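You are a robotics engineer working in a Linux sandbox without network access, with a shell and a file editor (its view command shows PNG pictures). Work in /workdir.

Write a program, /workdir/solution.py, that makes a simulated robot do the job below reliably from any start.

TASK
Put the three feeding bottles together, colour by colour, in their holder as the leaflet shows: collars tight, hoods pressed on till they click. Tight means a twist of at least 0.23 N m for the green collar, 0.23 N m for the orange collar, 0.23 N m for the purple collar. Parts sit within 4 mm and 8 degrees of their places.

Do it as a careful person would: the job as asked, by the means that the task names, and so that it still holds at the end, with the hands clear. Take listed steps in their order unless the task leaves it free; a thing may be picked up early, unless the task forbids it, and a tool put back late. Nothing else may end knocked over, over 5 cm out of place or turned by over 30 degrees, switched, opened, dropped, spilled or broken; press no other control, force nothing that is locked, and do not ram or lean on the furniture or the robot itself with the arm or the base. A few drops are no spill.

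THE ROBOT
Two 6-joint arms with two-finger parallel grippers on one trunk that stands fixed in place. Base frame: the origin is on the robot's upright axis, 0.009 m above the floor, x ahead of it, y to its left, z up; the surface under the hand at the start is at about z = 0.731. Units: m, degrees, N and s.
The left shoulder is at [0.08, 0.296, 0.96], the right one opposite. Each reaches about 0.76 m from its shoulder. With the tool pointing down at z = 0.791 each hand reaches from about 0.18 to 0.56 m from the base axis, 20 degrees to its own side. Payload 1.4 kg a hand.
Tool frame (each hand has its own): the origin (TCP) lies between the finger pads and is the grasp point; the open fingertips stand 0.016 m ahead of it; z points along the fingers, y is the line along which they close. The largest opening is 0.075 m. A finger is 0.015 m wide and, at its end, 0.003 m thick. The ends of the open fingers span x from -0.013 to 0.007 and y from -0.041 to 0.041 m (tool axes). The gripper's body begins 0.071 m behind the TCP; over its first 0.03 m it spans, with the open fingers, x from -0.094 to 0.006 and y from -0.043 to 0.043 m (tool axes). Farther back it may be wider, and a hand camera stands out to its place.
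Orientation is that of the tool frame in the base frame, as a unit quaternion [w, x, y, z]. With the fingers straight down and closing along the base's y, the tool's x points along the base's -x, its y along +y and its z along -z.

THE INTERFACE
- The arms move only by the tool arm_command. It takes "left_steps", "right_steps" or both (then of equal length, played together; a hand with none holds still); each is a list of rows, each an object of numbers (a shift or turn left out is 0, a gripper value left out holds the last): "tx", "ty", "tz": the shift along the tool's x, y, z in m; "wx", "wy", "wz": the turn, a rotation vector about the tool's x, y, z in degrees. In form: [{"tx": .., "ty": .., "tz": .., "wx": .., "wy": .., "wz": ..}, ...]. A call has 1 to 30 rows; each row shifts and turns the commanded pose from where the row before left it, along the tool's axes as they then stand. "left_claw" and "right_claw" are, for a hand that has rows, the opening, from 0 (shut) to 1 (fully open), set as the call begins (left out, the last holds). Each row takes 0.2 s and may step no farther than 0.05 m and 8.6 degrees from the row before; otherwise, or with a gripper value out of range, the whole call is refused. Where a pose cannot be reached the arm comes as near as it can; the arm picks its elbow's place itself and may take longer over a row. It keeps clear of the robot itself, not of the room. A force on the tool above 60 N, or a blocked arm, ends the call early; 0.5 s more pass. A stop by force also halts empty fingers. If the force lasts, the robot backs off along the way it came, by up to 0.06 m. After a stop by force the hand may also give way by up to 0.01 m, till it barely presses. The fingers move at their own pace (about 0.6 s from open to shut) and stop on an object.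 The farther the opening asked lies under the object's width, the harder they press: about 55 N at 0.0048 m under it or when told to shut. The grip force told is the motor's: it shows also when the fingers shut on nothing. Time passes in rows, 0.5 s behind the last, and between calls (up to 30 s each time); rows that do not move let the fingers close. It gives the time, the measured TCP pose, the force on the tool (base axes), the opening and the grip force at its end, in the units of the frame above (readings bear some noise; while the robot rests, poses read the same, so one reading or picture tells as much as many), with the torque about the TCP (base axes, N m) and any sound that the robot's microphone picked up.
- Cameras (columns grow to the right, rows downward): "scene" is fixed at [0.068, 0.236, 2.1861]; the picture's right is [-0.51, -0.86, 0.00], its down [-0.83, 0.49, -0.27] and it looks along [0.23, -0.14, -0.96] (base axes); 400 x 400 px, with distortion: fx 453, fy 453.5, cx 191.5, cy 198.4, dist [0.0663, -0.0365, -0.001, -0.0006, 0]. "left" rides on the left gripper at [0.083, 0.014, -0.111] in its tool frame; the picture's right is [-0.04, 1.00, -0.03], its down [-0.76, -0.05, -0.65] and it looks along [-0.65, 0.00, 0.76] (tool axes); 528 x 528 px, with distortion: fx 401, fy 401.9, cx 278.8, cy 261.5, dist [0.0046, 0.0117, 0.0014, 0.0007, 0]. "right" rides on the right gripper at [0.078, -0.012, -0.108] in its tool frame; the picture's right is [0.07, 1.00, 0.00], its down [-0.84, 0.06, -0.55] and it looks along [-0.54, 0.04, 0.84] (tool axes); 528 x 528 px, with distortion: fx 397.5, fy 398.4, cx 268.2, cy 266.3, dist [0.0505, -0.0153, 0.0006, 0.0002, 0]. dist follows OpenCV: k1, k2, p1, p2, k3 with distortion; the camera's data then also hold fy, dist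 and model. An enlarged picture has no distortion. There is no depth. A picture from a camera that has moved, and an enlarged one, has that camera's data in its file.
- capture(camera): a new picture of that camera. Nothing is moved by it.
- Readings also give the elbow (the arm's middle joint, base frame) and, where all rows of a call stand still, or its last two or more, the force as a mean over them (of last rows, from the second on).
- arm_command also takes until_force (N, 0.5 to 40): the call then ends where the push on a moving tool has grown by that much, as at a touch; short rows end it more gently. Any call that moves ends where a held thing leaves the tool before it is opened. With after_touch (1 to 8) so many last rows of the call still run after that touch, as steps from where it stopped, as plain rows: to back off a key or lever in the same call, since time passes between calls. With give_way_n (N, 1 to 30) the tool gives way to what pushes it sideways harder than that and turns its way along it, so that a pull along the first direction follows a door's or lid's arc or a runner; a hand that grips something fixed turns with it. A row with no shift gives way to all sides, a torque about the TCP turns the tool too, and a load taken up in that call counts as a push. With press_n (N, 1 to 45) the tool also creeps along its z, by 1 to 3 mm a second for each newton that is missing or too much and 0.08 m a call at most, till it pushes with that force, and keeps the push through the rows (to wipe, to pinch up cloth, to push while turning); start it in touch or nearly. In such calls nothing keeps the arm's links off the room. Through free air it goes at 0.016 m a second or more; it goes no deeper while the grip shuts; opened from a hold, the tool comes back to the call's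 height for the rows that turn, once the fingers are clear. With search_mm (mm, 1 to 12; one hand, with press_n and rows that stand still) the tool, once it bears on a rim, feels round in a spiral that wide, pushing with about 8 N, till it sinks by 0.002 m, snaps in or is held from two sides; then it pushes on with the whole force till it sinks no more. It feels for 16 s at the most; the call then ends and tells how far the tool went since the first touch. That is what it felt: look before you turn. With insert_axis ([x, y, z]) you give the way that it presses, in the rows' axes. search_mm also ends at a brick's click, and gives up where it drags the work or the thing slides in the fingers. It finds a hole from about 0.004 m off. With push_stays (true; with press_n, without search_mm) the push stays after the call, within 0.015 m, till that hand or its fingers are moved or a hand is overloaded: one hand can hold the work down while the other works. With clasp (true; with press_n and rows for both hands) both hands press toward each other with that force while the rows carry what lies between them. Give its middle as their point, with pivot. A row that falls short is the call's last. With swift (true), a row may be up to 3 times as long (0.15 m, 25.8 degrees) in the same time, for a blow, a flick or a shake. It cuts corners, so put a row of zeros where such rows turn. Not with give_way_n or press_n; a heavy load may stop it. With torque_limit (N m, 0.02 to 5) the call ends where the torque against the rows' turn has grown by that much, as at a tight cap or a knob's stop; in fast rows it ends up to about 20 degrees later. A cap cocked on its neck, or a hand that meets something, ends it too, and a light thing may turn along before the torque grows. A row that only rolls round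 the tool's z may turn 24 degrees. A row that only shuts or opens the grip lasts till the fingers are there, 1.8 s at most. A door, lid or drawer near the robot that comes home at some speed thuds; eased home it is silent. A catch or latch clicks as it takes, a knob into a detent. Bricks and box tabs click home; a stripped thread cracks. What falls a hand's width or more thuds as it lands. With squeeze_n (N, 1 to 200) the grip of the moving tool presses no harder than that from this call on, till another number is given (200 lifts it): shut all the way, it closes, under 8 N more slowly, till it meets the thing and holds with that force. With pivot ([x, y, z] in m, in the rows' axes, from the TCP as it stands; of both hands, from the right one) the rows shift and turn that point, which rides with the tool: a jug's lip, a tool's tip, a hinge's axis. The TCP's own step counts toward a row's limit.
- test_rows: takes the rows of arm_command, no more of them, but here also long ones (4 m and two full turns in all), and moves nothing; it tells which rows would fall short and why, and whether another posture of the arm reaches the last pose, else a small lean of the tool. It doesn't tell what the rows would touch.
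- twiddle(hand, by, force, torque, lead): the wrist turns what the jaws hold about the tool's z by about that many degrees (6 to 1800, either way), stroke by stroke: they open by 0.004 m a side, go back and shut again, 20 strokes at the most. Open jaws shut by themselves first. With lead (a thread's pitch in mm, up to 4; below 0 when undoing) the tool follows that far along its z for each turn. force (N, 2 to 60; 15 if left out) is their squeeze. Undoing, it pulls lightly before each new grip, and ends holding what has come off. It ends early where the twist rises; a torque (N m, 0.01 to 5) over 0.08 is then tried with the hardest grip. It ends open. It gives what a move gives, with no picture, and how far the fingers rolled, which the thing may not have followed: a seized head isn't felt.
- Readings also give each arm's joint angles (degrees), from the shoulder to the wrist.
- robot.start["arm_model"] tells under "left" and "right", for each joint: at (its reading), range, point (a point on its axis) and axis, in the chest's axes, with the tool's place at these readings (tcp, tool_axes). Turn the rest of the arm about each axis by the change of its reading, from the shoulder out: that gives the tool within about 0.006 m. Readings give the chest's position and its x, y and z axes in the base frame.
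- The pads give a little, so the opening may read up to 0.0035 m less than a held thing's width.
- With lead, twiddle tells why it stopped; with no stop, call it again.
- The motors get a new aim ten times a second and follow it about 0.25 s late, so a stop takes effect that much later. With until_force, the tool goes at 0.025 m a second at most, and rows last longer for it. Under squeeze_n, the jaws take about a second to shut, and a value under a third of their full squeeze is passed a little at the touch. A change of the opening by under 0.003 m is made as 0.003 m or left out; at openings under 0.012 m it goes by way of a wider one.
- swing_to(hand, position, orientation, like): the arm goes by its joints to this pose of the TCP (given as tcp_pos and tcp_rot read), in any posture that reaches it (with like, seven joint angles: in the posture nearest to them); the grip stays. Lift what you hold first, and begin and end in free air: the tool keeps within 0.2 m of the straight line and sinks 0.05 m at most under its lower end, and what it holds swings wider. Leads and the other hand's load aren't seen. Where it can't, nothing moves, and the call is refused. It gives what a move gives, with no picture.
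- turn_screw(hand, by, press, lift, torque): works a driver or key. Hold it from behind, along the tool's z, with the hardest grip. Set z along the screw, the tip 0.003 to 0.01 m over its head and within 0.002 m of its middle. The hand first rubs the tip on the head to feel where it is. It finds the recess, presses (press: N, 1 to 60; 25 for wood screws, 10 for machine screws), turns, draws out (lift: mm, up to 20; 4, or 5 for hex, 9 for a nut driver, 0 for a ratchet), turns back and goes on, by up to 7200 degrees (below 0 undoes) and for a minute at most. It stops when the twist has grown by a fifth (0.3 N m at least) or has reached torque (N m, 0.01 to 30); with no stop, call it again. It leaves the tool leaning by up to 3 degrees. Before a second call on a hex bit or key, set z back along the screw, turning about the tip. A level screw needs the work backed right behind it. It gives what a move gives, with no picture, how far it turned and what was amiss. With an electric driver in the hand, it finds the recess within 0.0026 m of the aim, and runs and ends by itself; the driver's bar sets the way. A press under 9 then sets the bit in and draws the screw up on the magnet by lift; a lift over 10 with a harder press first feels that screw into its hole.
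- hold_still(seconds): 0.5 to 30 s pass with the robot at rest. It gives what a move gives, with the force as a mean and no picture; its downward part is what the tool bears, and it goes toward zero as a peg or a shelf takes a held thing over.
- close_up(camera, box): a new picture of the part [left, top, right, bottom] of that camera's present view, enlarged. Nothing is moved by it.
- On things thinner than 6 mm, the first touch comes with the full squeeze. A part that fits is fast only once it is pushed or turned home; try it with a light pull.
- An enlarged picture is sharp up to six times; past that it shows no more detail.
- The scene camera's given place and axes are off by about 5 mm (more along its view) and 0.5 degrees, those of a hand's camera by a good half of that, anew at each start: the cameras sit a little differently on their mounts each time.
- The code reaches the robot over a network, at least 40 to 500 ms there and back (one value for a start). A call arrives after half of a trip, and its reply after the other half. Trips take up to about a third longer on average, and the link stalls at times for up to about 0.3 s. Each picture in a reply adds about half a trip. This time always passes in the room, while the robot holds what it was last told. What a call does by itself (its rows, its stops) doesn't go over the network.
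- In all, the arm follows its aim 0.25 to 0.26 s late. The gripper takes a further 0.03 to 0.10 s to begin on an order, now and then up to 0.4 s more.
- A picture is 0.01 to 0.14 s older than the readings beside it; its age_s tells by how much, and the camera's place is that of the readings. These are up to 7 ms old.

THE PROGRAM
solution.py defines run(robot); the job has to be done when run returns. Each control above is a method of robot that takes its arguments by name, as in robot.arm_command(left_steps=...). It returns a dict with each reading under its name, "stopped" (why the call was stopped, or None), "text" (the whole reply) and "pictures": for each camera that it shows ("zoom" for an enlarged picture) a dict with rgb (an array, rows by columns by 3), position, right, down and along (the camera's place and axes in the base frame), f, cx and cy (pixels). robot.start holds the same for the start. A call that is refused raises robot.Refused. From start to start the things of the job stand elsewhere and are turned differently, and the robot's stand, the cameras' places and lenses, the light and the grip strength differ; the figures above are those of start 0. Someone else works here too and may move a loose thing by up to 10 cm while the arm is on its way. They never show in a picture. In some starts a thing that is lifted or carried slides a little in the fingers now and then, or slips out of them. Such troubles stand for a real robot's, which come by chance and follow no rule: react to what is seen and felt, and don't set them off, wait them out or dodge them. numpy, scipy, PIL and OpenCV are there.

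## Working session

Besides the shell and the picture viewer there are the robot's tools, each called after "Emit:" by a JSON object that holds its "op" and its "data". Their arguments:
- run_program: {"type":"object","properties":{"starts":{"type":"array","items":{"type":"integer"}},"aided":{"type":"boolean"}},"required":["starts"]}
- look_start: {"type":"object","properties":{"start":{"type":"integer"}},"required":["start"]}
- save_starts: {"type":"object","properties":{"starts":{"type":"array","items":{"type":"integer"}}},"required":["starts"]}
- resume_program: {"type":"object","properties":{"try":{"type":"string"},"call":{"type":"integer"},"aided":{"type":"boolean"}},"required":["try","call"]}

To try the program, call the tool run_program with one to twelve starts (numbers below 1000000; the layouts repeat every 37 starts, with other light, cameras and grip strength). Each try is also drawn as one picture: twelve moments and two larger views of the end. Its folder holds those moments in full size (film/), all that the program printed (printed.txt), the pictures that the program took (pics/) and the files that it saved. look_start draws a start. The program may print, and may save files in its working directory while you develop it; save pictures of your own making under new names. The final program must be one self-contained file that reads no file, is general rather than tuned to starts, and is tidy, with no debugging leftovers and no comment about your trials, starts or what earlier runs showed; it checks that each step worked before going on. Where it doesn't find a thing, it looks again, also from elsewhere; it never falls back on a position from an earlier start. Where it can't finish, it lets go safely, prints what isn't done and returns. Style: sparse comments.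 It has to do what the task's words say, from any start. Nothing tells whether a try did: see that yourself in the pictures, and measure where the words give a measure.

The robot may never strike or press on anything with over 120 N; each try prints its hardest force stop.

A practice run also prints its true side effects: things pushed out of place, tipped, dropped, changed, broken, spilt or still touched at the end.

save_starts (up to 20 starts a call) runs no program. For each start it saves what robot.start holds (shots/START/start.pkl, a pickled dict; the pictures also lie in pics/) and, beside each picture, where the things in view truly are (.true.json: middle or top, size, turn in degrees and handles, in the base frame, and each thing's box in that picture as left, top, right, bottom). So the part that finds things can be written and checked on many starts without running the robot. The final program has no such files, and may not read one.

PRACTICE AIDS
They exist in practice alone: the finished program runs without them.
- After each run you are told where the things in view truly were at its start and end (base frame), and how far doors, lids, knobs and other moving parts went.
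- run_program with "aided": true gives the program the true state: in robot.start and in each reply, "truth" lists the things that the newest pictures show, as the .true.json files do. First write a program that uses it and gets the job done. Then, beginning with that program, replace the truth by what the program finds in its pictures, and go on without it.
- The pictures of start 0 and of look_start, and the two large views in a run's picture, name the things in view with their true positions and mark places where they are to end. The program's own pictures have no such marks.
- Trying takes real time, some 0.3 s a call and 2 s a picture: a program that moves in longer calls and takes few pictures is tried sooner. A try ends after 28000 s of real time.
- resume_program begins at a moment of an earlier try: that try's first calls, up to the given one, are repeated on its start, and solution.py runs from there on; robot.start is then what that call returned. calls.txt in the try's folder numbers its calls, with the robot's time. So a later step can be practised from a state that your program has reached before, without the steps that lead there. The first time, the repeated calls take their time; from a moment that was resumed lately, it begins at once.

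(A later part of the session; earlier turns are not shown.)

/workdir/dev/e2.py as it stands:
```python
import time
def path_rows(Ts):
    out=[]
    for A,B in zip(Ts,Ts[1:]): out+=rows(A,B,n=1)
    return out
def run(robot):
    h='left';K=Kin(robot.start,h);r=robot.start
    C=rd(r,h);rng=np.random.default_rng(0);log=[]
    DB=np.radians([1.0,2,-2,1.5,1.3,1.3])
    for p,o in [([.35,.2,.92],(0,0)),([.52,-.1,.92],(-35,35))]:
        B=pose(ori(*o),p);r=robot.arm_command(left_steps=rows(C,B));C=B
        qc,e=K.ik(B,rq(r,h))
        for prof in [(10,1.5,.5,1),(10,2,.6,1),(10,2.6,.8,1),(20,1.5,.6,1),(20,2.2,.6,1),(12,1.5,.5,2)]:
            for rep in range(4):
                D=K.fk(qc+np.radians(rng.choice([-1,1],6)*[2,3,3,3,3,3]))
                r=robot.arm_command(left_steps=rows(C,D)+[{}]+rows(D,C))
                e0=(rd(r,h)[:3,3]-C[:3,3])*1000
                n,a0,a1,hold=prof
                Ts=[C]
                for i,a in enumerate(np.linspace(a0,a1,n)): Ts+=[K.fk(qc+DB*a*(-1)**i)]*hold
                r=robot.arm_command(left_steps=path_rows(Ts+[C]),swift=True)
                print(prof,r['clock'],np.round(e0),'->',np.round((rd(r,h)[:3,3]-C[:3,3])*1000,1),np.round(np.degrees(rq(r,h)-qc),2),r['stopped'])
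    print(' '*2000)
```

```bash
cd /workdir; cat tmp/x.py; echo; echo -------; cat tmp/e3.py; echo ------; cat tmp/e2.py; ls runs/028_start36; ./L 028_start36 | cut -c1-170 | head -90
```

```text
def experiment(robot):
    job = restore('/workdir/runs/026_start7/ck_143_bottle.pkl')
    arm, eye = job.left, job.right
    follow, park = arm.follow, job.park
    for stack in job.stacks:
        job.park = park; arm.follow = follow
        job.fetch(stack, 'nipple')
        mouth = stack[1].p + UP * 0.105
        job.visit(eye, mouth, 0.4, 25, 25)
        job.park = lambda a: None
        view = job.look(eye)
        u, v = view.picture.project(apply(inv(view.camera), mouth))
        def spy(path, *a, **k):
            r = follow(path, *a, **k)
            if np.linalg.norm(arm.tool[:3, 3] - mouth) < 0.09:
                robot.close_up(camera='right', box=[int(u - 36), int(v - 36), int(u + 36), int(v + 36)])
                log('spy', len(path), ((arm.tool @ arm.load.T)[:3, 3] - job.seat(stack, 'nipple')) * 1000 if arm.load else None, arm.opening, arm.force)
                log([(x['name'][:3], x['centre'], x['tilt']) for x in _R.truth if flat(x['centre'], mouth) < 0.03 and 'holder' not in x['name']])
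            return r
        arm.follow = spy
        job.install(stack, 'nipple')

-------
from ed import *
J='f_job.py'
sub(J,"                ok = np.r_[False, (room > 8) & (gap > 0.002), False]\n","                entry = self.stance(arm, collar, self.grip(\"collar\", tilt), p)[0] < np.inf\n                ok = np.r_[False, (room > 8) & (gap > 0.002) & entry, False]\n")
------
from ed import *
V='b_vision.py'; W='c_world.py'; E='e_look.py'; A='d_arm.py'
between(V,'    "nipple": Shape','    "collar"','''    "nipple": Shape([(0, 0), (13, 0), (13, 4), (18.5, 4), (18.5, 6), (12.8, 6), (12.8, 17), (12.2, 21), (10.5, 24.4),
                     (7.9, 26.8), (5, 27.8), (5.6, 35), (4.8, 39.8), (0, 41.4)]),
''')
sub(V,'''    "collar": Shape([(20, 0), (24.2, 0), (24.2, 14.4), (21.5, 14.4), (21.5, 20), (13.3, 20), (13.3, 15), (20, 15)],
                    creases=(4, 5)),''','''    "collar": Shape([(22, 0), (24.2, 0), (24.2, 14.4), (21.5, 14.4), (21.5, 20), (13.3, 20), (13.3, 15), (20, 15),
                     (20, 0), (22, 0)], creases=(4, 5, 8)),''')
sub(V,'''    def inside(self, X):''','''    def depth(self, R):
        """How far the lowest point lies under the middle in the attitude R."""
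        return (self.p[:, 0] * np.hypot(*R[:2, 2]) - (self.p[:, 1] - self.height / 2) * R[2, 2]).max()

    def inside(self, X):''')
sub(V,'''        self.slopes = {}
''','''        self.slopes, self.warp = {}, np.eye(3)
''')
sub(V,'''        u, v = np.moveaxis(x[..., :2] /''','''        x = x @ self.warp
        u, v = np.moveaxis(x[..., :2] /''')
sub(V,'''        for _ in range(4):
            x[:, :2] += (px - self.project(x)) / self.f
''','''        for _ in range(4):
            x[:, :2] += (px - self.project(x)) / self.f / np.diag(self.warp)[:2]
''')
sub(V,'''    def project(self, x):''','''    def squashed(self, direction, to):
        """The same picture, for fitting a thing that is squashed along a direction."""
        picture = copy.copy(self)
        picture.warp = np.eye(3) + (to - 1) * np.outer(direction, direction)
        return picture

    def project(self, x):''')
between(W,'    def standing(self','    def others','''    def standing(self, shape, x, level, R=np.eye(3)):
        """The pose of a shape that rests on a level, if its middle is seen toward x."""
        s = self.world.scale
        return pose(self.on_level(x, self.world.height(level) + shape.depth(R) * s) - R @ shape.middle * s, R)

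''')
between(W,'    def sweep(self',None,'''    def sweep(self, view, thing, level, attitudes=(np.eye(3),), riders=()):
        """Searches a whole view for a thing; riders are shapes that stand on it, with their heights."""
        picture, shape, peaks, taken, found = view.picture, thing.shape, [], [], []
        grid = np.array([(u, v) for u in range(44, picture.size[0], 88) for v in range(44, picture.size[1], 88)])
        for T in (view.standing(shape, ray, level, R) for ray in picture.rays(grid) for R in attitudes):
            if flat(T[:3, 3], view.camera[:3, 3]) < 0.6:
                peaks += picture.peaks(shape, thing.colour, view.seen(T), 28, count=3)
        for score, T in sorted(peaks, key=lambda p: -p[0]):
            if score < 0.06 or len(taken) == 7 + 2 * len(attitudes):
                break
            if view.explains(thing, Match(T), 0.5):
                continue
            T = view.standing(shape, apply(T, shape.middle), level, view.placed(T)[:3, :3])
            if all(flat(T[:3, 3], S[:3, 3]) > 0.012 or T[:3, 2] @ S[:3, 2] < 0.99 for S in taken):
                taken.append(T)
                others = [(rider, view.seen(pose(UP * rise) @ T)) for rider, rise in riders] + view.others()
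                match = picture.fit(shape, thing.colour, view.seen(T), others, 0.04 if abs(T[2, 2]) > 0.99 else 0.2)
                T = view.standing(shape, apply(match.T, shape.middle), level, T[:3, :3])
                size = np.linalg.norm(view.seen(T)[:3, 3]) / np.linalg.norm(match.T[:3, 3])
                if match.quality > 0.5 and match.shown > (0.3 if riders else 0.5) and 0.85 < size < 1.17:
                    found.append(match)
        return found
''')
sub(W,'def explains(self, like, match):','def explains(self, like, match, share=1.0):')
sub(W,'''t.shape.painted))) < t.shape.radius
''','''t.shape.painted))) < share * t.shape.radius
''')
sub(E,'''        balls = self.balls(arm, T, OPEN)
        low = (balls[..., 2] - balls[..., 3]).min(-1) - self.world.height(TRAY)
        ok = (slack(arm.cal.joints(T)) > 2 * DEG) & (gaps(self.world, balls).min(-1) > 0.04)
''','''        low = (self.balls(arm, T, OPEN) @ [0, 0, 1, -1]).min(-1) - self.world.height(TRAY)
        ok = (slack(arm.cal.joints(T)) > 2 * DEG) & (self.clearance(arm, T, load=arm.load) > 0.035)
''')
sub(E,'''self.go(arm, self.viewpoint(arm, *wish, **more), OPEN)''','''self.go(arm, self.viewpoint(arm, *wish, **more), None if arm.load else OPEN)''')
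open('/workdir/src/e_look.py','a').write('''
    def sight(self, arm, things):
        """Whether one of the things is seen in its place, from here or else from farther off."""
        if any(t in self.world.views[-1].matches for t in things):
            return True
        back = arm.tool
        seen = self.visit(arm, things[0].middle, 0.26) and set(things) & set(self.look(arm).matches)
        if seen:
            self.go(arm, back)
        return bool(seen)

    def examine(self, arm, thing, T, riders):
        """Checks a sighting from close by and enters the thing into the map if it holds."""
        world, shape, sights = self.world, thing.shape, []
        for turn, tilt in ((-40, 10), (40, 10), (0, 35), (0, -5)):
            if len(sights) == 2 or not self.visit(arm, apply(T, shape.middle), 0.26, turn, tilt):
                continue
            view = self.look(arm)
            others = [(rider, view.seen(pose(UP * rise) @ T)) for rider, rise in riders] + view.others()
            match = view.picture.find(shape, thing.colour, view.seen(T), 50, others, 0.1)
            match = view.picture.fit(shape, thing.colour, match.T, others, 0.1)
            log('examine', thing, match.quality, match.shown, view.placed(match.T)[:3, 3], view.placed(match.T)[:3, 2])  #DEV
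            if match.quality > 0.55 and match.shown > 0.25:
                sights.append((view, match))
                T = view.placed(match.T)
            elif match.shown > 0.6 and match.quality < 0.35 and not sights:
                break
        if len(sights) < 2:
            return False
        axis = unit(sum(v.placed(m.T)[:3, 2] * m.shown for v, m in sights))
        R = np.eye(3) if axis[2] > np.cos(4 * DEG) else rot(swing(T[:3, 2], axis)) @ T[:3, :3]
        world.put(thing, pose(T[:3, 3], R), None, 0.02)
        for view, match in sights:
            view.matches[thing] = match
        world.adjust(3, 5)
        log('examined', thing, thing.p, R[:, 2], [m.miss for _, m in sights], (thing.p[2] - world.height(TRAY)) * 1000)  #DEV
        if max(m.miss for _, m in sights) > 2:
            world.forget(thing)
            return False
        level = min((TRAY, TABLE, HOLDER), key=lambda z: abs(world.height(z) - thing.p[2]))
        if R[2, 2] == 1 and abs(world.height(level) - thing.p[2]) < 0.003:
            thing.level = level
        return True

    def hunt(self, thing, riders=()):
        """Searches for a thing that has been moved or has fallen, outward from where it last was."""
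        world, last = self.world, np.r_[thing.middle[:2], self.world.height(TRAY) + 0.03]
        lying = rot([0, (113 if thing.kind == "nipple" else 90) * DEG, 0])
        fallen = [rot(UP * a * DEG) @ lying for a in range(0, 360, 30)] + [rot([0, np.pi, 0])]
        around = [last + rot(UP * a * DEG) @ [far, 0, 0] for far, step in ((0.12, 90), (0.28, 45)) for a in range(0, 360, step)]
        for point, distance, turn, tilt in ([(last, 0.36, 0, 0), (last, 0.36, 50, -10), (last, 0.36, -50, -10)]
                                            + [(p, 0.4, 0, -5) for p in around]):
            arm = min((a for a in self.arms if not a.load), key=lambda a: abs(flat(point, a.base) - 0.35))
            self.park(self.other(arm))
            if not self.visit(arm, point, distance, turn, tilt):
                continue
            view = self.look(arm)
            level = HOLDER if any(thing in stack for stack in self.stacks) else TRAY
            for attitudes in ([np.eye(3)], fallen)[:1 if level == HOLDER else 2]:
                matches = world.sweep(view, thing, level, attitudes, riders)
                log('hunt', thing, len(attitudes), [(round(m.quality, 2), view.placed(m.T)[:3, 3]) for m in matches]); brief(thing.kind)  #DEV
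                for match in sorted(matches, key=lambda m: -m.quality)[:2]:
                    if self.examine(arm, thing, view.placed(match.T), riders):
                        return
        raise Trouble(f"the {thing} can't be found")
''')
J='f_job.py'
between(J,'    def shut(self','    def spots','''    def shut(self, arm, thing):
        width = GRIP_WIDTH[thing.kind] * self.world.scale
        for _ in range(2):
            arm.jaws(0, SQUEEZE[thing.kind])
            st(arm, f'shut {width:.4f}')  #DEV
            if width - (0.012 if thing.kind == "nipple" else 0.004) < arm.opening < width + 0.004:
                return
        raise Trouble(f"the {thing} wasn't gripped right")

    def pick(self, arm, thing, held):
        height = (thing.shape.height - GRIP_HEIGHT[thing.kind]) * self.world.scale + 0.025
        R = self.hover(arm, thing, held, thing.p, height)
        self.look(arm)
        if not self.sight(arm, [thing]):
            self.world.remove(thing)
            raise Trouble(f"the {thing} isn't where it was")
        T = pose(thing.p, R) @ inv(held)
        arm.glide(pose(UP * 0.012) @ T, 0.006)
        arm.settle(T)
        self.world.loosen([thing])
        self.shut(arm, thing)
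        grip = inv(arm.tool) @ pose(thing.p, R)
        self.snap(arm); keep(self, arm, thing, grip)  #DEV
        self.world.remove(thing)
        arm.load = Load(thing, centred(grip))
        self.rise(arm, 0.04)

    def regard_load(self, arm, view):
        """Sees how the thing now lies in the fingers."""
        thing, was, mount, s = arm.load.thing, arm.load.T, arm.cal.mount, self.world.scale
        keep(self, arm, thing, was)  #DEV
        picture = view.picture.squashed(mount[1, :3], 0.8 if thing.kind == "nipple" else 1)

        def fitted(across, down, turn):
            T = inv(mount) @ turned(was, np.array([0, turn * DEG, 0]), PAD) @ pose([across, 0, -down])
            T[:3, 3] = np.linalg.solve(picture.warp, T[:3, 3]) / s
            match = picture.fit(thing.shape, None, T, lean=0.08)
            return match.quality, mount @ pose(picture.warp @ match.T[:3, 3] * s, match.T[:3, :3])

        quality, T = fitted(0, 0, 0)
        log('held', thing, quality, (T[:3, 3] - was[:3, 3]) * 1000, swing(was[:3, 2], T[:3, 2]) / DEG)  #DEV
        if quality < 0.6:
            best = max((fitted(x, z, turn) for x in (-0.004, 0, 0.004) for z in (-0.003, 0, 0.003, 0.006, 0.009)
                        for turn in (-10, 0, 10)), key=lambda f: f[0])
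            quality, T = best if best[0] > quality + 0.12 else (quality, T)
            log('held search', best[0], (best[1][:3, 3] - was[:3, 3]) * 1000, swing(was[:3, 2], best[1][:3, 2]) / DEG)  #DEV
        if quality > 0.45:
            arm.load = Load(thing, centred(T))

    def lower(self, arm, where, height, marks=()):
        """Brings the load down till it bears on its place, which where() tells, and gives the tool's pose there."""
        thing = arm.load.thing
        R = self.hover(arm, thing, arm.load.T, where(), height + 0.008)
        self.regard_load(arm, self.look(arm))
        if marks and not self.sight(arm, marks):
            self.holder_lost = True
            raise Trouble(f"the place for the {thing} isn't where it was")
        p = where()
        T = pose(p, R) @ inv(arm.load.T)
        arm.settle(pose(UP * height) @ T, tries=2)
        arm.settle(pose(UP * min(0.022, height / 2)) @ T, tries=2 if thing.kind == "nipple" else 1)
        arm.glide(T, 0.002)
        for size in (0, 0.002, 0.004):
            ring = [size * np.array([np.cos(a), np.sin(a), 0]) for a in np.arange(12 if size else 0) * 0.9]
            path = [arm.aim_for(pose(d) @ T, -4 * UP, p) for d in ring + [np.zeros(3)]]
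            arm.follow(arm.shaken(arm.ramp(path[0], 3) + path[1:]))
            st(arm, f'push {size}', T)  #DEV
            if (arm.tool @ arm.load.T)[2, 3] < p[2] + (0.003 if thing.kind == "hood" else 0.0018):
                return T
        self.snap(arm)  #DEV
        arm.glide(T)
        self.rise(arm, height)
        raise Trouble(f"the {thing} doesn't go down into its place")

    def release(self, arm, T):
        thing = arm.load.thing
        arm.glide(T)
        arm.load = None
        arm.jaws(self.gape(thing))
        self.rise(arm, (thing.shape.height - GRIP_HEIGHT[thing.kind]) + (0.05 if thing.kind == "collar" else 0.025))

''')
sub(J,'height("table")','height(TABLE)'); sub(J,'pose(p), "table")','pose(p), TABLE)')
sub(J,'''class Job(Cell):
''','''class Job(Cell):
    holder_lost = False

''')
between(J,'    def misfit(self','    def wrench_plan','''    def misfit(self, view, thing):
        """How well a part is seen on its stack, and how far it is off sideways, in height and in lean."""
        others = view.others(thing)
        match = max((view.picture.fit(thing.shape, colour, view.seen(pose(UP * up) @ thing.T), others, 0.05)
                     for colour in (None, thing.colour) for up in (0, 0.003, -0.003)), key=lambda m: m.quality)
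        T, eye = view.placed(match.T), view.camera[:3, 3]
        sight = unit(apply(T, thing.shape.middle) - eye)
        aside, up, deep = np.linalg.solve(np.c_[unit(np.cross(UP, sight)), UP, sight], apply(T, thing.shape.middle) - thing.middle)
        log('misfit', thing, match.quality, match.shown, np.array([aside, up, deep]) * 1000, swing(UP, T[:3, 2]) / DEG)  #DEV
< truncated lines 264-289 >
...', T)  #DEV
            if heard(reply, "snap", "click"):
                break
        arm.follow(arm.ramp(arm.pressing(T, 3), 5))

''')
between(J,'    def tighten(self','def centred','''    def tighten(self, stack):
        world, (ring, bottle, _, collar) = self.world, stack[:4]
        rise = UP * (SCREWED_DOWN - 0.001) * world.scale
        arm, tilt, first, last = self.wrench_plan(collar, bottle.p + rise)
        log('wrench', arm.name, tilt, first, last, flat(bottle.p, arm.base))  #DEV
        held = self.grip("collar", tilt)
        self.hover(arm, collar, held, bottle.p + rise, 0.065)
        self.look(arm)
        if not self.sight(arm, self.marks(stack)):
            self.holder_lost = True
            raise Trouble(f"the {bottle} isn't where it was")
        T = self.stances(arm, collar, held, bottle.p + rise, 0, [0])[0][0]
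        foot = bottle.p

        def at(turn, lean=0):
            A = turned(T, UP * turn * DEG, foot)
            return pose(UP * 0.023 * np.sin(abs(lean) * DEG)) @ turned(A, np.cross(UP, A[:3, 1]) * lean * DEG, foot + UP * 0.012)

        def aim(turn, force, lean=0):
            if lean:
                return arm.aim_for(at(turn, lean), -UP * force, foot + at(turn)[:3, 1] * 0.023 * np.sign(lean))
            return arm.pressing(at(turn), force)

        def twist(a, b, force, lean=0, step=7):
            path = [aim(x, force, lean) for x in np.linspace(a, b, int(abs(a - b) / step) + 2)[1:]]
            arm.follow(path + path[-1:] * 2)
            st(arm, f'turn {b} f{force} l{lean}', at(b, lean))  #DEV
            return arm.moment[2]

        def wring(start, force, lean, goal):
            arm.follow(arm.ramp(aim(start, force), 10))
            if lean:
                arm.follow([aim(start, force, x) for x in np.linspace(0, lean, 8)[1:]])
            best = 0
            for x in range(start, last, -4):
                best = max(best, twist(x, x - 4, force, lean, 2))
                if best > goal + 0.05:
                    break
            if lean:
                arm.follow([aim(x - 4, force, y) for y in np.linspace(lean, 0, 8)[1:]])
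            return best > goal, x - 4

        arm.glide(pose(UP * 0.03) @ at(first)[0], 0.006)
        total, push, idle, tight = 0, 18, [], False
        stages = [(52, 0), (52, 0), (52, 0), (28, 7), (28, 9), (28, -9), (28, 11)]
        while stages and not tight:
            arm.settle(at(first), 0.002)
            self.shut(arm, collar)
            arm.follow(arm.ramp(aim(first, push), 3))
            total += first - last - 3
            end = last + (20 if total > 540 else 0)
            idle.append(twist(first, end, push))
            if end > last:
                tight, end = wring(end, *stages.pop(0), TIGHT + 0.06 + max(0.04, min(idle[:3])))
            arm.follow(arm.ramp(aim(end, 2), 8 if total > 540 else 3))
            arm.glide(at(end))
            arm.jaws(self.gape(collar))
            view = self.look(arm)
            collar.rise += self.misfit(view, collar)[2]
            log('total', total, 'collar at', collar.rise / world.scale * 1000, 'axis', (bottle.p - foot) * 1000); brief(str(collar), collar.colour + ' feed', 'holder')  #DEV
            T, foot = pose(bottle.p - foot) @ T, bottle.p
            if not tight:
                arm.follow(arm.shaken([arm.aim_for(at(x)) for x in np.linspace(end, first, int((first - end) / 10) + 2)[1:]])[:-10])
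        world.mount(collar, bottle, SCREWED_DOWN)
        world.loosen([t for s in self.stacks for t in s])
        self.rise(arm, 0.065)
        self.misfit(self.look(arm), collar)

    def recover(self):
        """Gets the hands clear and finds whatever has gone astray."""
        world = self.world
        for arm in self.arms:
            if arm.load:
                arm.follow([arm.aim] * 4)
                st(arm, 'recover'); self.snap(arm); brief(arm.load.thing.kind)  #DEV
                if arm.opening < 0.5 * GRIP_WIDTH[arm.load.thing.kind]:
                    world.put(arm.load.thing, arm.tool @ arm.load.T)
                    world.remove(arm.load.thing)
                    arm.load = None
            if not arm.load and arm.tool[2, 3] < world.height(TRAY) + 0.16:
                arm.jaws(max(0.05, min(OPEN, arm.opening + 0.02)))
                self.rise(arm, 0.06)
        for thing in self.lost([t for kind in KINDS for t in self.parts[kind]]):
            if not any(arm.load and arm.load.thing is thing for arm in self.arms):
                self.hunt(thing)
                if thing.level is None:
                    checkpoint(self, 'askew')  #DEV
                    raise RuntimeError("askew")

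    def attempt(self, step, *details):
        for _ in range(4):
            try:
                return step(*details)
            except Trouble as trouble:
                print(trouble)
                log('TROUBLE', trouble)  #DEV
                checkpoint(self, 'trouble')  #DEV
                self.recover()
        raise Trouble("gave up")

    def assemble(self):
        for i, kind in enumerate(KINDS):
            for stack in self.stacks:
                if len(stack) == i + 1:
                    self.attempt(self.install, stack, kind)
            checkpoint(self, kind)  #DEV
            if kind == "collar":
                for stack in self.stacks[::-1]:
                    self.attempt(self.tighten, stack)
                checkpoint(self, 'tight')  #DEV
        for arm in self.arms:
            self.park(arm)


''')
calls.pkl
calls.txt
film
film.png
kept.pkl
log.txt
pics
printed.txt
solution.py
[547 0] hover left green collar [0.429 0.099 0.843] 0.2362 [-27.7 37.2 81.1 53.7 3.6 18.4]
[551 1346.9] view gr:0.50/0.2 gb:0.53/0.3 cn:0.19!0.5 gc:0.76/0.3 or:0.90/0.2 ob:0.78/0.3 cn:0.15!0.5 oc:0.82/0.3 pr:0.87/0.2 pb:0.79!0.2 [-0.08 0. -0.03 -0.05 0.03 -0.]
[551 1346.9] T holder [0.423, 0.02] z0.741 yaw-93.0 tilt0 bottle [0.427, 0.103] z0.75 yaw-42.0 tilt0 collar [0.427, 0.103] z0.843 yaw-16.0 tilt0 
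[553 1356.1] settle [-0.86 0.28 3.21] [-0. -0.13 0.07 0.43 -0.19 -0.08]
[554 1358.0] shut 0.0514 gap 0.002 F [-0.3 1. 0.5] M [0.01 -0.02 0.01] open 50.7 59.2
[558 1369.2] settle [-0.81 1.92 -3.08] [0.08 0.13 0.58 0.18 0.35 0.]
[559 1372.2] settle [-0.43 0.91 -1.68] [-0.02 0.29 0.26 0.43 0.4 -0.09]
[560 1373.8] x 22 MA 0.06 MB -0.01 rotA -2.0 rotB -57.2 rel 55.2 [-0.2 0.1 -1.] [1.8 -0.6 0.2]
[561 1375.3] x 19 MA 0.02 MB -0.00 rotA -4.7 rotB -57.2 rel 52.5 [0.4 0.5 -0.6] [1.8 -0.8 2.]
[562 1376.9] x 16 MA 0.05 MB -0.01 rotA -7.5 rotB -57.2 rel 49.7 [1.4 -0.3 0.] [0.5 0.7 1.1]
[563 1378.5] x 13 MA 0.04 MB -0.02 rotA -10.4 rotB -57.2 rel 46.8 [-0.7 1.1 -1.5] [0.9 -0.2 1.]
[568 1393.1] T holder [0.423, 0.02] z0.741 yaw-93.0 tilt0 bottle [0.34, 0.064] z0.905 yaw-23.0 tilt38 collar [0.34, 0.096] z0.984 yaw-2.0 tilt38 
[568 1393.1] A says [0.341 0.063 0.972]
[568 1393.1] B sees 0.6972 0.8921 [2.09 1.91 -2.19] [-0.151 -0.175 0.135]
[570 1401.3] settle [0.52 -1.25 1.07] [-0.11 0.05 0.1 0.48 -0.21 0.22]
[572 1403.6] B shut err [1.4 -1.66 1.07] [-0.4 -0.1 -0.2] gap 0.003 F [-0.7 -0.4 0.9] M [0.01 -0.12 -0.04] open 52.0 58.9
[572 1403.6] A err [0.118 0.441 -0.542] [0. -0. 0.1] gap 0.004 F [1. 0.4 0.] M [-0.04 0.07 0.02] open 50.7 58.9
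[573 1403.6] T holder [0.423, 0.02] z0.741 yaw-93.0 tilt0 bottle [0.34, 0.064] z0.905 yaw-23.0 tilt38 collar [0.339, 0.096] z0.985 yaw-2.0 tilt38 
[574 1405.5] x 23.5 MA 0.12 MB -0.12 rotA -0.2 rotB -0.2 rel 0.1 [-0.1 0.1 0.] [-1. -0.1 -0.1]
[575 1407.1] x 22.0 MA 0.27 MB -0.19 rotA -0.2 rotB -0.2 rel 0.1 [-0.1 -0.4 0.1] [-0.3 0.2 -0.5]
[576 1407.1] T holder [0.423, 0.02] z0.741 yaw-93.0 tilt0 bottle [0.34, 0.064] z0.905 yaw-23.0 tilt38 collar [0.339, 0.096] z0.985 yaw-2.0 tilt38 
[577 1409.1] x 24.0 MA 0.17 MB -0.21 rotA -0.1 rotB -0.2 rel 0.1 [-0.5 -0.1 0.4] [-0.4 -0.4 1.3]
[578 1410.7] x 26.0 MA -0.09 MB 0.04 rotA 0.1 rotB -0.2 rel 0.3 [0.2 0.8 0.2] [0.4 -1.1 -0.3]
[579 1410.7] T holder [0.423, 0.02] z0.741 yaw-93.0 tilt0 bottle [0.34, 0.064] z0.905 yaw-23.0 tilt38 collar [0.339, 0.096] z0.985 yaw-2.0 tilt38 
[580 1412.6] x 24.5 MA 0.06 MB -0.02 rotA -0.0 rotB -0.2 rel 0.2 [0.3 -0.7 0.1] [-0.3 0.9 0.]
[581 1414.2] x 23.0 MA 0.16 MB -0.11 rotA -0.2 rotB -0.2 rel 0.1 [-0.2 -0.2 0.3] [-0.7 0.8 -0.9]
[582 1415.8] x 21.5 MA 0.35 MB -0.32 rotA -0.3 rotB -0.2 rel -0.0 [0.6 -0.4 -0.1] [-0.4 1.4 0.]
[583 1415.8] T holder [0.423, 0.02] z0.741 yaw-93.0 tilt0 bottle [0.34, 0.064] z0.905 yaw-23.0 tilt38 collar [0.339, 0.096] z0.985 yaw-2.0 tilt38 
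[584 1417.8] x 23.5 MA 0.24 MB -0.25 rotA -0.2 rotB -0.2 rel 0.1 [-0.3 -0.3 -0.6] [-0.8 -0.2 -1.2]
[585 1419.4] x 25.5 MA 0.03 MB -0.04 rotA -0.0 rotB -0.2 rel 0.2 [-0.3 0.6 1.1] [0. -0.7 0.]
[586 1420.9] x 27.5 MA -0.25 MB 0.17 rotA 0.3 rotB -0.2 rel 0.5 [-0.9 0.3 -0.5] [0.7 -0.7 0.5]
[587 1420.9] T holder [0.423, 0.02] z0.741 yaw-93.0 tilt0 bottle [0.34, 0.064] z0.905 yaw-23.0 tilt38 collar [0.339, 0.096] z0.985 yaw-2.0 tilt38 
[588 1422.9] x 26.0 MA -0.07 MB 0.03 rotA 0.2 rotB -0.2 rel 0.4 [-0.5 -0.2 0.1] [0.4 0. 0.]
[589 1424.5] x 24.5 MA 0.04 MB -0.01 rotA 0.1 rotB -0.2 rel 0.3 [-0.4 -0.5 -0.9] [0.3 1.1 -0.2]
[590 1426.1] x 23.0 MA 0.19 MB -0.11 rotA -0.0 rotB -0.2 rel 0.2 [-0.7 -1.4 -0.7] [0. 0.2 0.4]
[591 1427.7] x 21.5 MA 0.31 MB -0.21 rotA -0.2 rotB -0.2 rel 0.1 [0.9 0. 0.1] [0.8 1. -0.7]
[592 1429.3] x 20.0 MA 0.62 MB -0.47 rotA -0.3 rotB -0.2 rel -0.0 [1.1 -1. 1.] [-0.5 0.7 1.1]
[593 1429.3] T holder [0.423, 0.02] z0.741 yaw-93.0 tilt0 bottle [0.34, 0.064] z0.905 yaw-23.0 tilt38 collar [0.339, 0.096] z0.985 yaw-2.0 tilt38 
[594 1431.3] x 22.0 MA 0.51 MB -0.43 rotA -0.3 rotB -0.2 rel -0.0 [-0.6 -0.9 0.2] [-0.4 0.2 -0.7]
[595 1432.9] x 24.0 MA 0.29 MB -0.29 rotA -0.0 rotB -0.2 rel 0.2 [0.5 -0.2 -0.6] [-0.5 -0.7 0.1]
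[596 1434.5] x 26.0 MA -0.01 MB -0.00 rotA 0.1 rotB -0.2 rel 0.3 [-0.9 0.6 -0.8] [0.8 0.1 -0.1]
[597 1434.5] T holder [0.423, 0.02] z0.741 yaw-93.0 tilt0 bottle [0.34, 0.064] z0.905 yaw-23.0 tilt38 collar [0.339, 0.096] z0.985 yaw-2.0 tilt38 
[598 1436.5] x 24.5 MA 0.11 MB -0.10 rotA -0.0 rotB -0.2 rel 0.2 [0.7 -0.6 -0.5] [-0.5 0.6 0.3]
[599 1438.0] x 23.0 MA 0.20 MB -0.14 rotA -0.0 rotB -0.2 rel 0.2 [-0.2 -0.3 -0.5] [-0.2 -1. 0.3]
[600 1439.6] x 21.5 MA 0.30 MB -0.22 rotA -0.3 rotB -0.2 rel -0.0 [0.2 -0.5 -0.5] [0. 1.1 -0.1]
[601 1441.2] x 20.0 MA 0.61 MB -0.47 rotA -0.3 rotB -0.2 rel -0.0 [0.6 -1.4 0.1] [-1.4 0.7 -0.4]
[602 1441.2] T holder [0.423, 0.02] z0.741 yaw-93.0 tilt0 bottle [0.34, 0.064] z0.905 yaw-23.0 tilt38 collar [0.339, 0.096] z0.985 yaw-2.0 tilt38 
[603 1443.2] x 22.0 MA 0.50 MB -0.45 rotA -0.3 rotB -0.2 rel -0.0 [1.2 1.6 0.6] [0.2 -0.1 0.3]
[604 1444.7] x 24.0 MA 0.28 MB -0.30 rotA -0.0 rotB -0.2 rel 0.2 [0.3 0.8 -0.3] [-0.6 0.2 -0.5]
[605 1446.3] x 26.0 MA -0.01 MB -0.03 rotA 0.1 rotB -0.2 rel 0.3 [-0.1 1.2 -1.7] [0. -0.4 0.8]
[606 1446.3] T holder [0.423, 0.02] z0.741 yaw-93.0 tilt0 bottle [0.34, 0.064] z0.905 yaw-23.0 tilt38 collar [0.339, 0.096] z0.985 yaw-2.0 tilt38 
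[607 1448.3] x 24.5 MA 0.07 MB -0.10 rotA -0.0 rotB -0.2 rel 0.2 [0.6 0.3 -0.7] [-0.3 0.3 0.]
[608 1449.9] x 23.0 MA 0.15 MB -0.12 rotA -0.0 rotB -0.2 rel 0.2 [0.6 0.7 -0.6] [-0.2 1.1 0.2]
[609 1451.5] x 21.5 MA 0.30 MB -0.26 rotA -0.3 rotB -0.2 rel -0.0 [0.3 -0.1 0.1] [-0.7 1.4 0.4]
[610 1453.0] x 20.0 MA 0.65 MB -0.53 rotA -0.3 rotB -0.2 rel -0.1 [0. -0.6 -0.3] [-0.7 0.9 -0.2]
[611 1454.6] x 18.5 MA 0.77 MB -0.70 rotA -0.7 rotB -0.6 rel -0.1 [2.1 -0.4 -0.6] [-1.7 0.6 -0.2]
[612 1454.6] T holder [0.423, 0.02] z0.741 yaw-93.0 tilt0 bottle [0.34, 0.064] z0.905 yaw-23.0 tilt38 collar [0.34, 0.096] z0.985 yaw-2.0 tilt38 
[613 1456.6] x 20.5 MA 0.63 MB -0.60 rotA -0.6 rotB -0.6 rel -0.0 [1.9 -0.6 0.9] [-0.9 0.5 0.5]
[614 1458.2] x 22.5 MA 0.43 MB -0.39 rotA -0.5 rotB -0.6 rel 0.1 [0.9 -0.5 0.2] [-0.3 0. -0.4]
[615 1460.0] x 24.5 MA 0.24 MB -0.23 rotA -0.2 rotB -0.6 rel 0.3 [-0.2 0.4 -0.6] [0.2 0. 0.4]
[616 1461.5] x 26.5 MA -0.09 MB -0.03 rotA -0.0 rotB -0.6 rel 0.6 [0.2 2. -0.8] [-1.3 0.5 0.2]
[622 1474.2] A err [0.907 0.577 -0.145] [-0. -0.7 -0.6] gap 0.003 F [0.2 0.1 0.2] M [-0.01 -0.04 0.] open 50.7 59.3
[622 1474.2] hover left green bottle [0.43 0.099 0.75] 0.0035 [-28.3 37.4 80.9 53.2 0.3 -0.7]
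[626 1482.5] view oh:0.93!0.2 ph:0.62/0.2 gr:0.64/0.2 or:0.90/0.2 ob:0.79/0.3 cn:0.51!0.3 oc:0.96/0.2 pr:0.95/0.2 pb:0.78/0.2 cn:0.00!0.0 pc:0.57/0.2 [0.02 -0. -0. -0.01 
[626 1482.5] T bottle [0.427, 0.102] z0.784 yaw-62.0 tilt0 
[626 1482.5] held green bottle 0.5947 [-0.83 -0.64 1.81] [0.247 -0.794 -0.044]
[626 1482.5] held search 0.5947 [-0.83 -0.64 1.81] [0.247 -0.794 -0.044]
[628 1490.9] settle [0.791 0.56 0.199] [0.24 0.25 0.12 0.27 -0.2 -0.15]
[630 1498.8] push 0 err [0.35 0.66 1.43] [-0.1 -0.3 -0.] gap 0.010 F [-0.5 0.2 4.5] M [-0.02 -0.05 0.03] open 50.7 58.5
[634 1507.6] view oh:0.94/0.2 ph:0.94/1.5 gr:0.60/0.2 or:0.89/0.2 ob:0.80/0.3 cn:0.38!0.2 oc:0.89/0.2 pr:0.90/0.2 pb:0.78/0.2 cn:0.23!0.3 pc:0.69/0.2 gb:0.54/0.4 cn:0.08!
[634 1507.6] T holder [0.423, 0.02] z0.741 yaw-93.0 tilt0 bottle [0.428, 0.102] z0.75 yaw-63.0 tilt0 collar [0.428, 0.102] z0.843 yaw-36.0 tilt0 
[634 1507.6] hover right purple collar [0.42 -0.068 0.843] 0.36 [32.8 37.6 79.9 52.5 -4.3 -26.9]
[640 1521.0] view or:0.90/0.2 ob:0.89/0.4 cn:0.16!0.3 oc:0.83/0.3 pr:0.78/0.2 pb:0.76/0.3 cn:0.57/0.4 pc:0.81/0.3 ph:0.67/0.5 [0.01 0.01 -0. -0.01 0.05 0.03]
[640 1521.0] T holder [0.423, 0.02] z0.741 yaw-93.0 tilt0 bottle [0.419, -0.064] z0.75 yaw115.0 tilt0 collar [0.419, -0.064] z0.843 yaw160.0 tilt0 
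[642 1530.2] settle [0.03 1.13 3.16] [0.11 -0.21 0.14 0.14 -0.19 -0.06]
[643 1532.0] shut 0.0514 gap 0.001 F [-0.9 0. -0.7] M [-0.01 0.02 -0.01] open 50.9 59.5
[647 1543.8] settle [0.43 -2.28 -4.1] [-0.08 0.3 0.56 0.08 -0.85 0.09]
[648 1546.8] settle [0.73 -1.18 -1.94] [-0.06 0.27 0.44 0.01 -0.79 0.16]
[649 1548.4] x 22 MA 0.01 MB 0.04 rotA -2.2 rotB 57.1 rel -59.3 [-0.4 0.2 -0.8] [1.7 0.5 0.5]
[650 1550.0] x 19 MA 0.03 MB 0.06 rotA -5.3 rotB 57.1 rel -62.5 [-0.3 0.5 -1.] [2.2 1. 1.7]
[651 1551.5] x 16 MA 0.01 MB 0.02 rotA -7.8 rotB 57.1 rel -65.0 [-0.6 0.1 -0.2] [2.6 0.9 1.4]
[652 1553.1] x 13 MA 0.03 MB 0.03 rotA -10.9 rotB 57.1 rel -68.1 [-0.4 -0.5 -0.5] [2.1 -0.2 1.3]
[657 1567.5] T holder [0.423, 0.02] z0.741 yaw-93.0 tilt0 bottle [0.338, -0.06] z0.904 yaw162.0 tilt37 collar [0.338, -0.091] z0.979 yaw-162.0 tilt37 
[657 1567.5] A says [0.34 -0.064 0.971]
[657 1567.5] B sees 0.7363 0.9038 [-2.8 -0.78 -2.6] [0.827 -0.62 -0.476]
[660 1574.9] B shut err [-0.64 -0.69 1.73] [-0.4 -0.1 -0.] gap 0.002 F [0.8 -0.2 -0.1] M [0.01 -0.02 0.02] open 51.5 58.8
[660 1574.9] A err [-0.48 -1.08 -1.04] [-0.4 -0. -0.1] gap 0.005 F [-0.4 0.7 -1.7] M [-0.03 -0.03 0.03] open 50.9 58.5
[661 1574.9] T holder [0.423, 0.02] z0.741 yaw-93.0 tilt0 bottle [0.338, -0.06] z0.904 yaw162.0 tilt37 collar [0.338, -0.091] z0.979 yaw-162.0 tilt37 
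[662 1576.9] x 23.5 MA 0.12 MB -0.03 rotA -0.2 rotB 0.0 rel -0.2 [1.5 -0.7 -0.7] [0.5 0.6 0.4]
[663 1578.4] x 22.0 MA 0.37 MB -0.29 rotA -0.2 rotB -0.1 rel -0.2 [-1.7 -1.9 -1.1] [0.8 1.9 0.]
```

```bash
cd /workdir; sed -n '/^def experiment/,$p' runs/028_start36/solution.py; ./L 030_start7 | grep -v '\] view' | cut -c1-200 | head -120
```

```text
def experiment(robot):
    job = restore('/workdir/runs/026_start36/ck_547_tight.pkl')
    trial(job, job.stacks[0], (0.2, 0.3, 0.4, 0.5, 0.7))
    trial(job, job.stacks[2], (0.5, 0.9, 1.4))
[143 0] plan nipple 1.2182
[143 0] hover left nipple [0.367 0.195 0.754] 0.2182 [-18.5 19.9 132.6 7.2 -1.6 1.3]
[149 316.7] settle [-0.638 -0.468 -0.677] [-0.18 0.12 0.34 -0.15 0.08 -0.03]
[150 319.5] shut 0.0246 gap 0.003 F [1.7 0.9 -0.3] M [-0.02 0.03 0.01] open 20.0 7.4
[151 319.5] T nipple [0.385, 0.312] z0.753 yaw25.0 tilt0 nipple [0.383, 0.253] z0.753 yaw-53.0 tilt0 nipple [0.365, 0.194] z0.753 yaw93.0 tilt0 
[155 328.2] hover left nipple [0.465 0.017 0.85] 0.0 [-34.7 42.5 70.2 46.7 -1.8 1.5]
[158 333.3] spy 17 [-2.4 2.8 49.9] 0.02 [1. -0.3 0.]
[158 333.3] [(gre, [0.465, 0.015, 0.805], 0), (sil, [0.465, 0.017, 0.92], 0)]
[160 337.1] spy 13 [-1.4 0.4 20.6] 0.02 [0.9 0.1 -0.1]
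[160 337.1] [(gre, [0.465, 0.015, 0.805], 0), (sil, [0.463, 0.016, 0.89], 0)]
[161 337.1] T nipple [0.385, 0.312] z0.753 yaw25.0 tilt0 nipple [0.383, 0.253] z0.753 yaw-53.0 tilt0 nipple [0.463, 0.016] z0.869 yaw77.0 tilt0 
[161 337.1] held nipple 0.5824 [2.17 0.51 -1.47] [-1.31 4.65 0.48]
[161 337.1] held search 0.7131 [-1.06 1.19 -2.37] [-1.9 -7.6 0.7]
[163 342.1] spy 14 [-0.9 -0.1 14.9] 0.02 [-0.1 -1.3 0.2]
[163 342.1] [(gre, [0.465, 0.015, 0.805], 0), (sil, [0.465, 0.013, 0.882], 8)]
[165 345.7] spy 12 [-0. -1.3 9.5] 0.0201 [-0.3 0.3 -0.2]
[165 345.7] [(gre, [0.465, 0.015, 0.805], 0), (sil, [0.466, 0.012, 0.877], 7)]
[165 345.7] settle [-0.06 -1.23 1.77] [-0.12 -0.02 0.04 0.05 -0.11 0.16]
[167 349.1] spy 11 [0.7 0.9 8.3] 0.02 [0.2 0.8 -1.3]
[167 349.1] [(gre, [0.465, 0.015, 0.805], 0), (sil, [0.466, 0.014, 0.875], 6)]
[167 349.1] settle [0.627 0.973 0.607] [0.1 -0.47 1.02 -0.66 -0.16 -0.04]
[169 353.1] spy 14 [2.2 -1.4 5.6] 0.02 [1. -0.3 0.2]
[169 353.1] [(gre, [0.465, 0.015, 0.805], 1), (sil, [0.467, 0.012, 0.873], 5)]
[171 356.9] spy 13 [1.55 -1.05 1.27] 0.0195 [-2.3 1.3 2.1]
[171 356.9] [(gre, [0.465, 0.014, 0.805], 1), (sil, [0.467, 0.013, 0.869], 2)]
[171 356.9] push 0 err [1.37 -0.96 1.26] [-0.2 -0.5 0.1] gap 0.016 F [-2.3 1.3 2.1] M [-0.04 -0.06 0.] open 19.5 9.0
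[173 360.8] spy 14 [0.67 0. 2.19] 0.0195 [-1. 1.4 -0.3]
[173 360.8] [(gre, [0.464, 0.015, 0.805], 0), (sil, [0.465, 0.013, 0.869], 2)]
[175 362.6] spy 2 None 0.0465 [0.4 0.6 0.1]
[175 362.6] [(gre, [0.464, 0.015, 0.805], 0), (sil, [0.465, 0.014, 0.869], 0)]
[177 367.0] spy 15 None 0.0465 [3. -1.8 0.8]
[177 367.0] [(gre, [0.464, 0.015, 0.805], 0), (sil, [0.465, 0.014, 0.869], 0)]
[178 367.0] misfit nipple 0.9154 1.0 [-0.09 -0.03 -3.73] [-0.295 -0.304 0.]
[178 367.0] plan nipple 2.0157
[178 367.0] hover left nipple [0.385 0.314 0.754] 0.453 [5.1 18.3 136.4 1.7 -10.4 -19.4]
[186 389.7] settle [-0.198 0.806 -0.341] [0.1 -0.05 0.46 -0.27 -0. 0.08]
[187 392.3] shut 0.0246 gap 0.002 F [0.2 0.7 -0.1] M [0. 0.01 0.02] open 20.2 8.5
[188 392.3] T nipple [0.385, 0.312] z0.753 yaw25.0 tilt0 nipple [0.383, 0.253] z0.753 yaw-53.0 tilt0 nipple [0.465, 0.014] z0.849 yaw77.0 tilt0 
[192 401.5] hover left nipple [0.454 -0.057 0.85] 0.0 [-41.9 47. 63.1 44.1 -2. 1.5]
[195 407.8] spy 22 [-3. 3.6 41.1] 0.02 [2.8 -2.2 0.2]
[195 407.8] [(sil, [0.453, -0.057, 0.91], 1), (ora, [0.453, -0.059, 0.805], 0)]
[197 411.6] spy 13 [-2.3 3.4 14.4] 0.02 [1. -1.4 0.3]
[197 411.6] [(sil, [0.45, -0.057, 0.883], 1), (ora, [0.453, -0.059, 0.805], 0)]
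[198 411.6] T nipple [0.45, -0.057] z0.862 yaw1.0 tilt1 nipple [0.383, 0.253] z0.753 yaw-53.0 tilt0 nipple [0.465, 0.014] z0.849 yaw77.0 tilt0 
[198 411.6] held nipple 0.717 [1.76 0.72 -1.32] [-1.62 2.47 0.76]
[200 416.1] spy 13 [-0.5 1.2 9.7] 0.02 [1.4 -1. -0.8]
[200 416.1] [(sil, [0.454, -0.057, 0.878], 2), (ora, [0.453, -0.059, 0.805], 0)]
[202 419.5] spy 11 [-1.4 0.6 10.] 0.02 [-0.2 0.2 0.1]
[202 419.5] [(sil, [0.453, -0.058, 0.879], 2), (ora, [0.453, -0.059, 0.805], 0)]
[202 419.5] settle [-1.2 0.4 -5.4] [-0.09 0.45 0.56 -0.24 0.1 0.15]
[204 422.8] spy 11 [-1.2 -0.3 11.8] 0.02 [0.4 -0.6 -0.6]
[204 422.8] [(sil, [0.453, -0.059, 0.881], 2), (ora, [0.453, -0.059, 0.805], 0)]
[204 422.8] settle [-1.11 -0.41 -3.48] [-0.16 0.53 0.34 -0.09 0.1 0.19]
[206 426.4] spy 12 [-0.8 1. 5.5] 0.02 [0.1 0.8 -0.9]
[206 426.4] [(sil, [0.454, -0.058, 0.874], 2), (ora, [0.453, -0.059, 0.805], 0)]
[206 426.4] settle [-0.67 0.94 -2.2] [0.01 0.3 0.7 -0.25 -0.17 -0.02]
[208 429.8] spy 11 [0.6 0.7 8.2] 0.02 [0.5 0.3 -0.4]
[208 429.8] [(sil, [0.455, -0.058, 0.877], 2), (ora, [0.453, -0.059, 0.805], 0)]
[208 429.8] settle [0.599 0.713 0.492] [0.09 0.29 0.28 0.02 -0.18 -0.16]
[210 433.8] spy 14 [2.14 -0.84 3.45] 0.02 [-0.3 0.6 0.5]
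[210 433.8] [(sil, [0.457, -0.059, 0.872], 3), (ora, [0.453, -0.059, 0.805], 0)]
[212 437.6] spy 13 [2.73 0.24 2.08] 0.02 [0.1 0.3 3.3]
[212 437.6] [(sil, [0.457, -0.059, 0.872], 3), (ora, [0.453, -0.059, 0.805], 1)]
[212 437.6] push 0 err [2.52 0.28 2.06] [-0.1 -0.5 -0.] gap 0.022 F [0.1 0.3 3.3] M [0.01 -0.07 0.] open 20.0 7.4
[214 443.8] spy 25 [2.73 -0.45 2.09] 0.02 [0.2 0.5 5.5]
[214 443.8] [(sil, [0.458, -0.059, 0.872], 4), (ora, [0.453, -0.059, 0.805], 1)]
[214 443.8] push 0.002 err [2.42 -0.41 2.06] [-0.1 -0.7 0.1] gap 0.022 F [0.2 0.5 5.5] M [-0.02 -0.04 -0.01] open 20.0 7.0
[216 449.9] spy 25 [2.18 -0.13 2.2] 0.02 [0.5 0. 3.5]
[216 449.9] [(sil, [0.457, -0.059, 0.872], 4), (ora, [0.453, -0.059, 0.805], 0)]
[216 449.9] push 0.004 err [1.92 -0.11 2.17] [-0. -0.6 0.2] gap 0.022 F [0.5 0. 3.5] M [0.02 0. 0.] open 20.0 7.4
[219 454.8] spy 16 [1.34 0.22 2.99] 0.02 [-0.1 1.4 -1.4]
[219 454.8] [(sil, [0.455, -0.059, 0.872], 4), (ora, [0.453, -0.059, 0.805], 0)]
[221 458.4] spy 12 [1.2 1.1 15.] 0.02 [0. 0.9 -0.9]
[221 458.4] [(sil, [0.456, -0.057, 0.884], 3), (ora, [0.453, -0.059, 0.805], 0)]
[221 458.4] Traceback (most recent call last):
 File "solution.py", line 1576, in run
 try: (experiment if experiment in globals() else _run)(_R)
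 ~~~~~~~~~~~~~~~~~~~~~~~~~~~~~~~~~~~~~~~~~~~~~~~~~~~^^^^
 File "solution.py", line 1604, in experiment
 job.install(stack, nipple)
 ~~~~~~~~~~~^^^^^^^^^^^^^^^^^
 File "solution.py", line 1338, in install
 T = self.lower(arm, lambda: self.seat(stack, kind), HOVER[kind] * world.scale, self.marks(stack))
 File "solution.py", line 1277, in lower
 raise Trouble(f"the {thing} doesnt go down into its place")
<run_path>.Trouble: the nipple doesnt go down into its place

[221 458.4] cpu 4.1306
```

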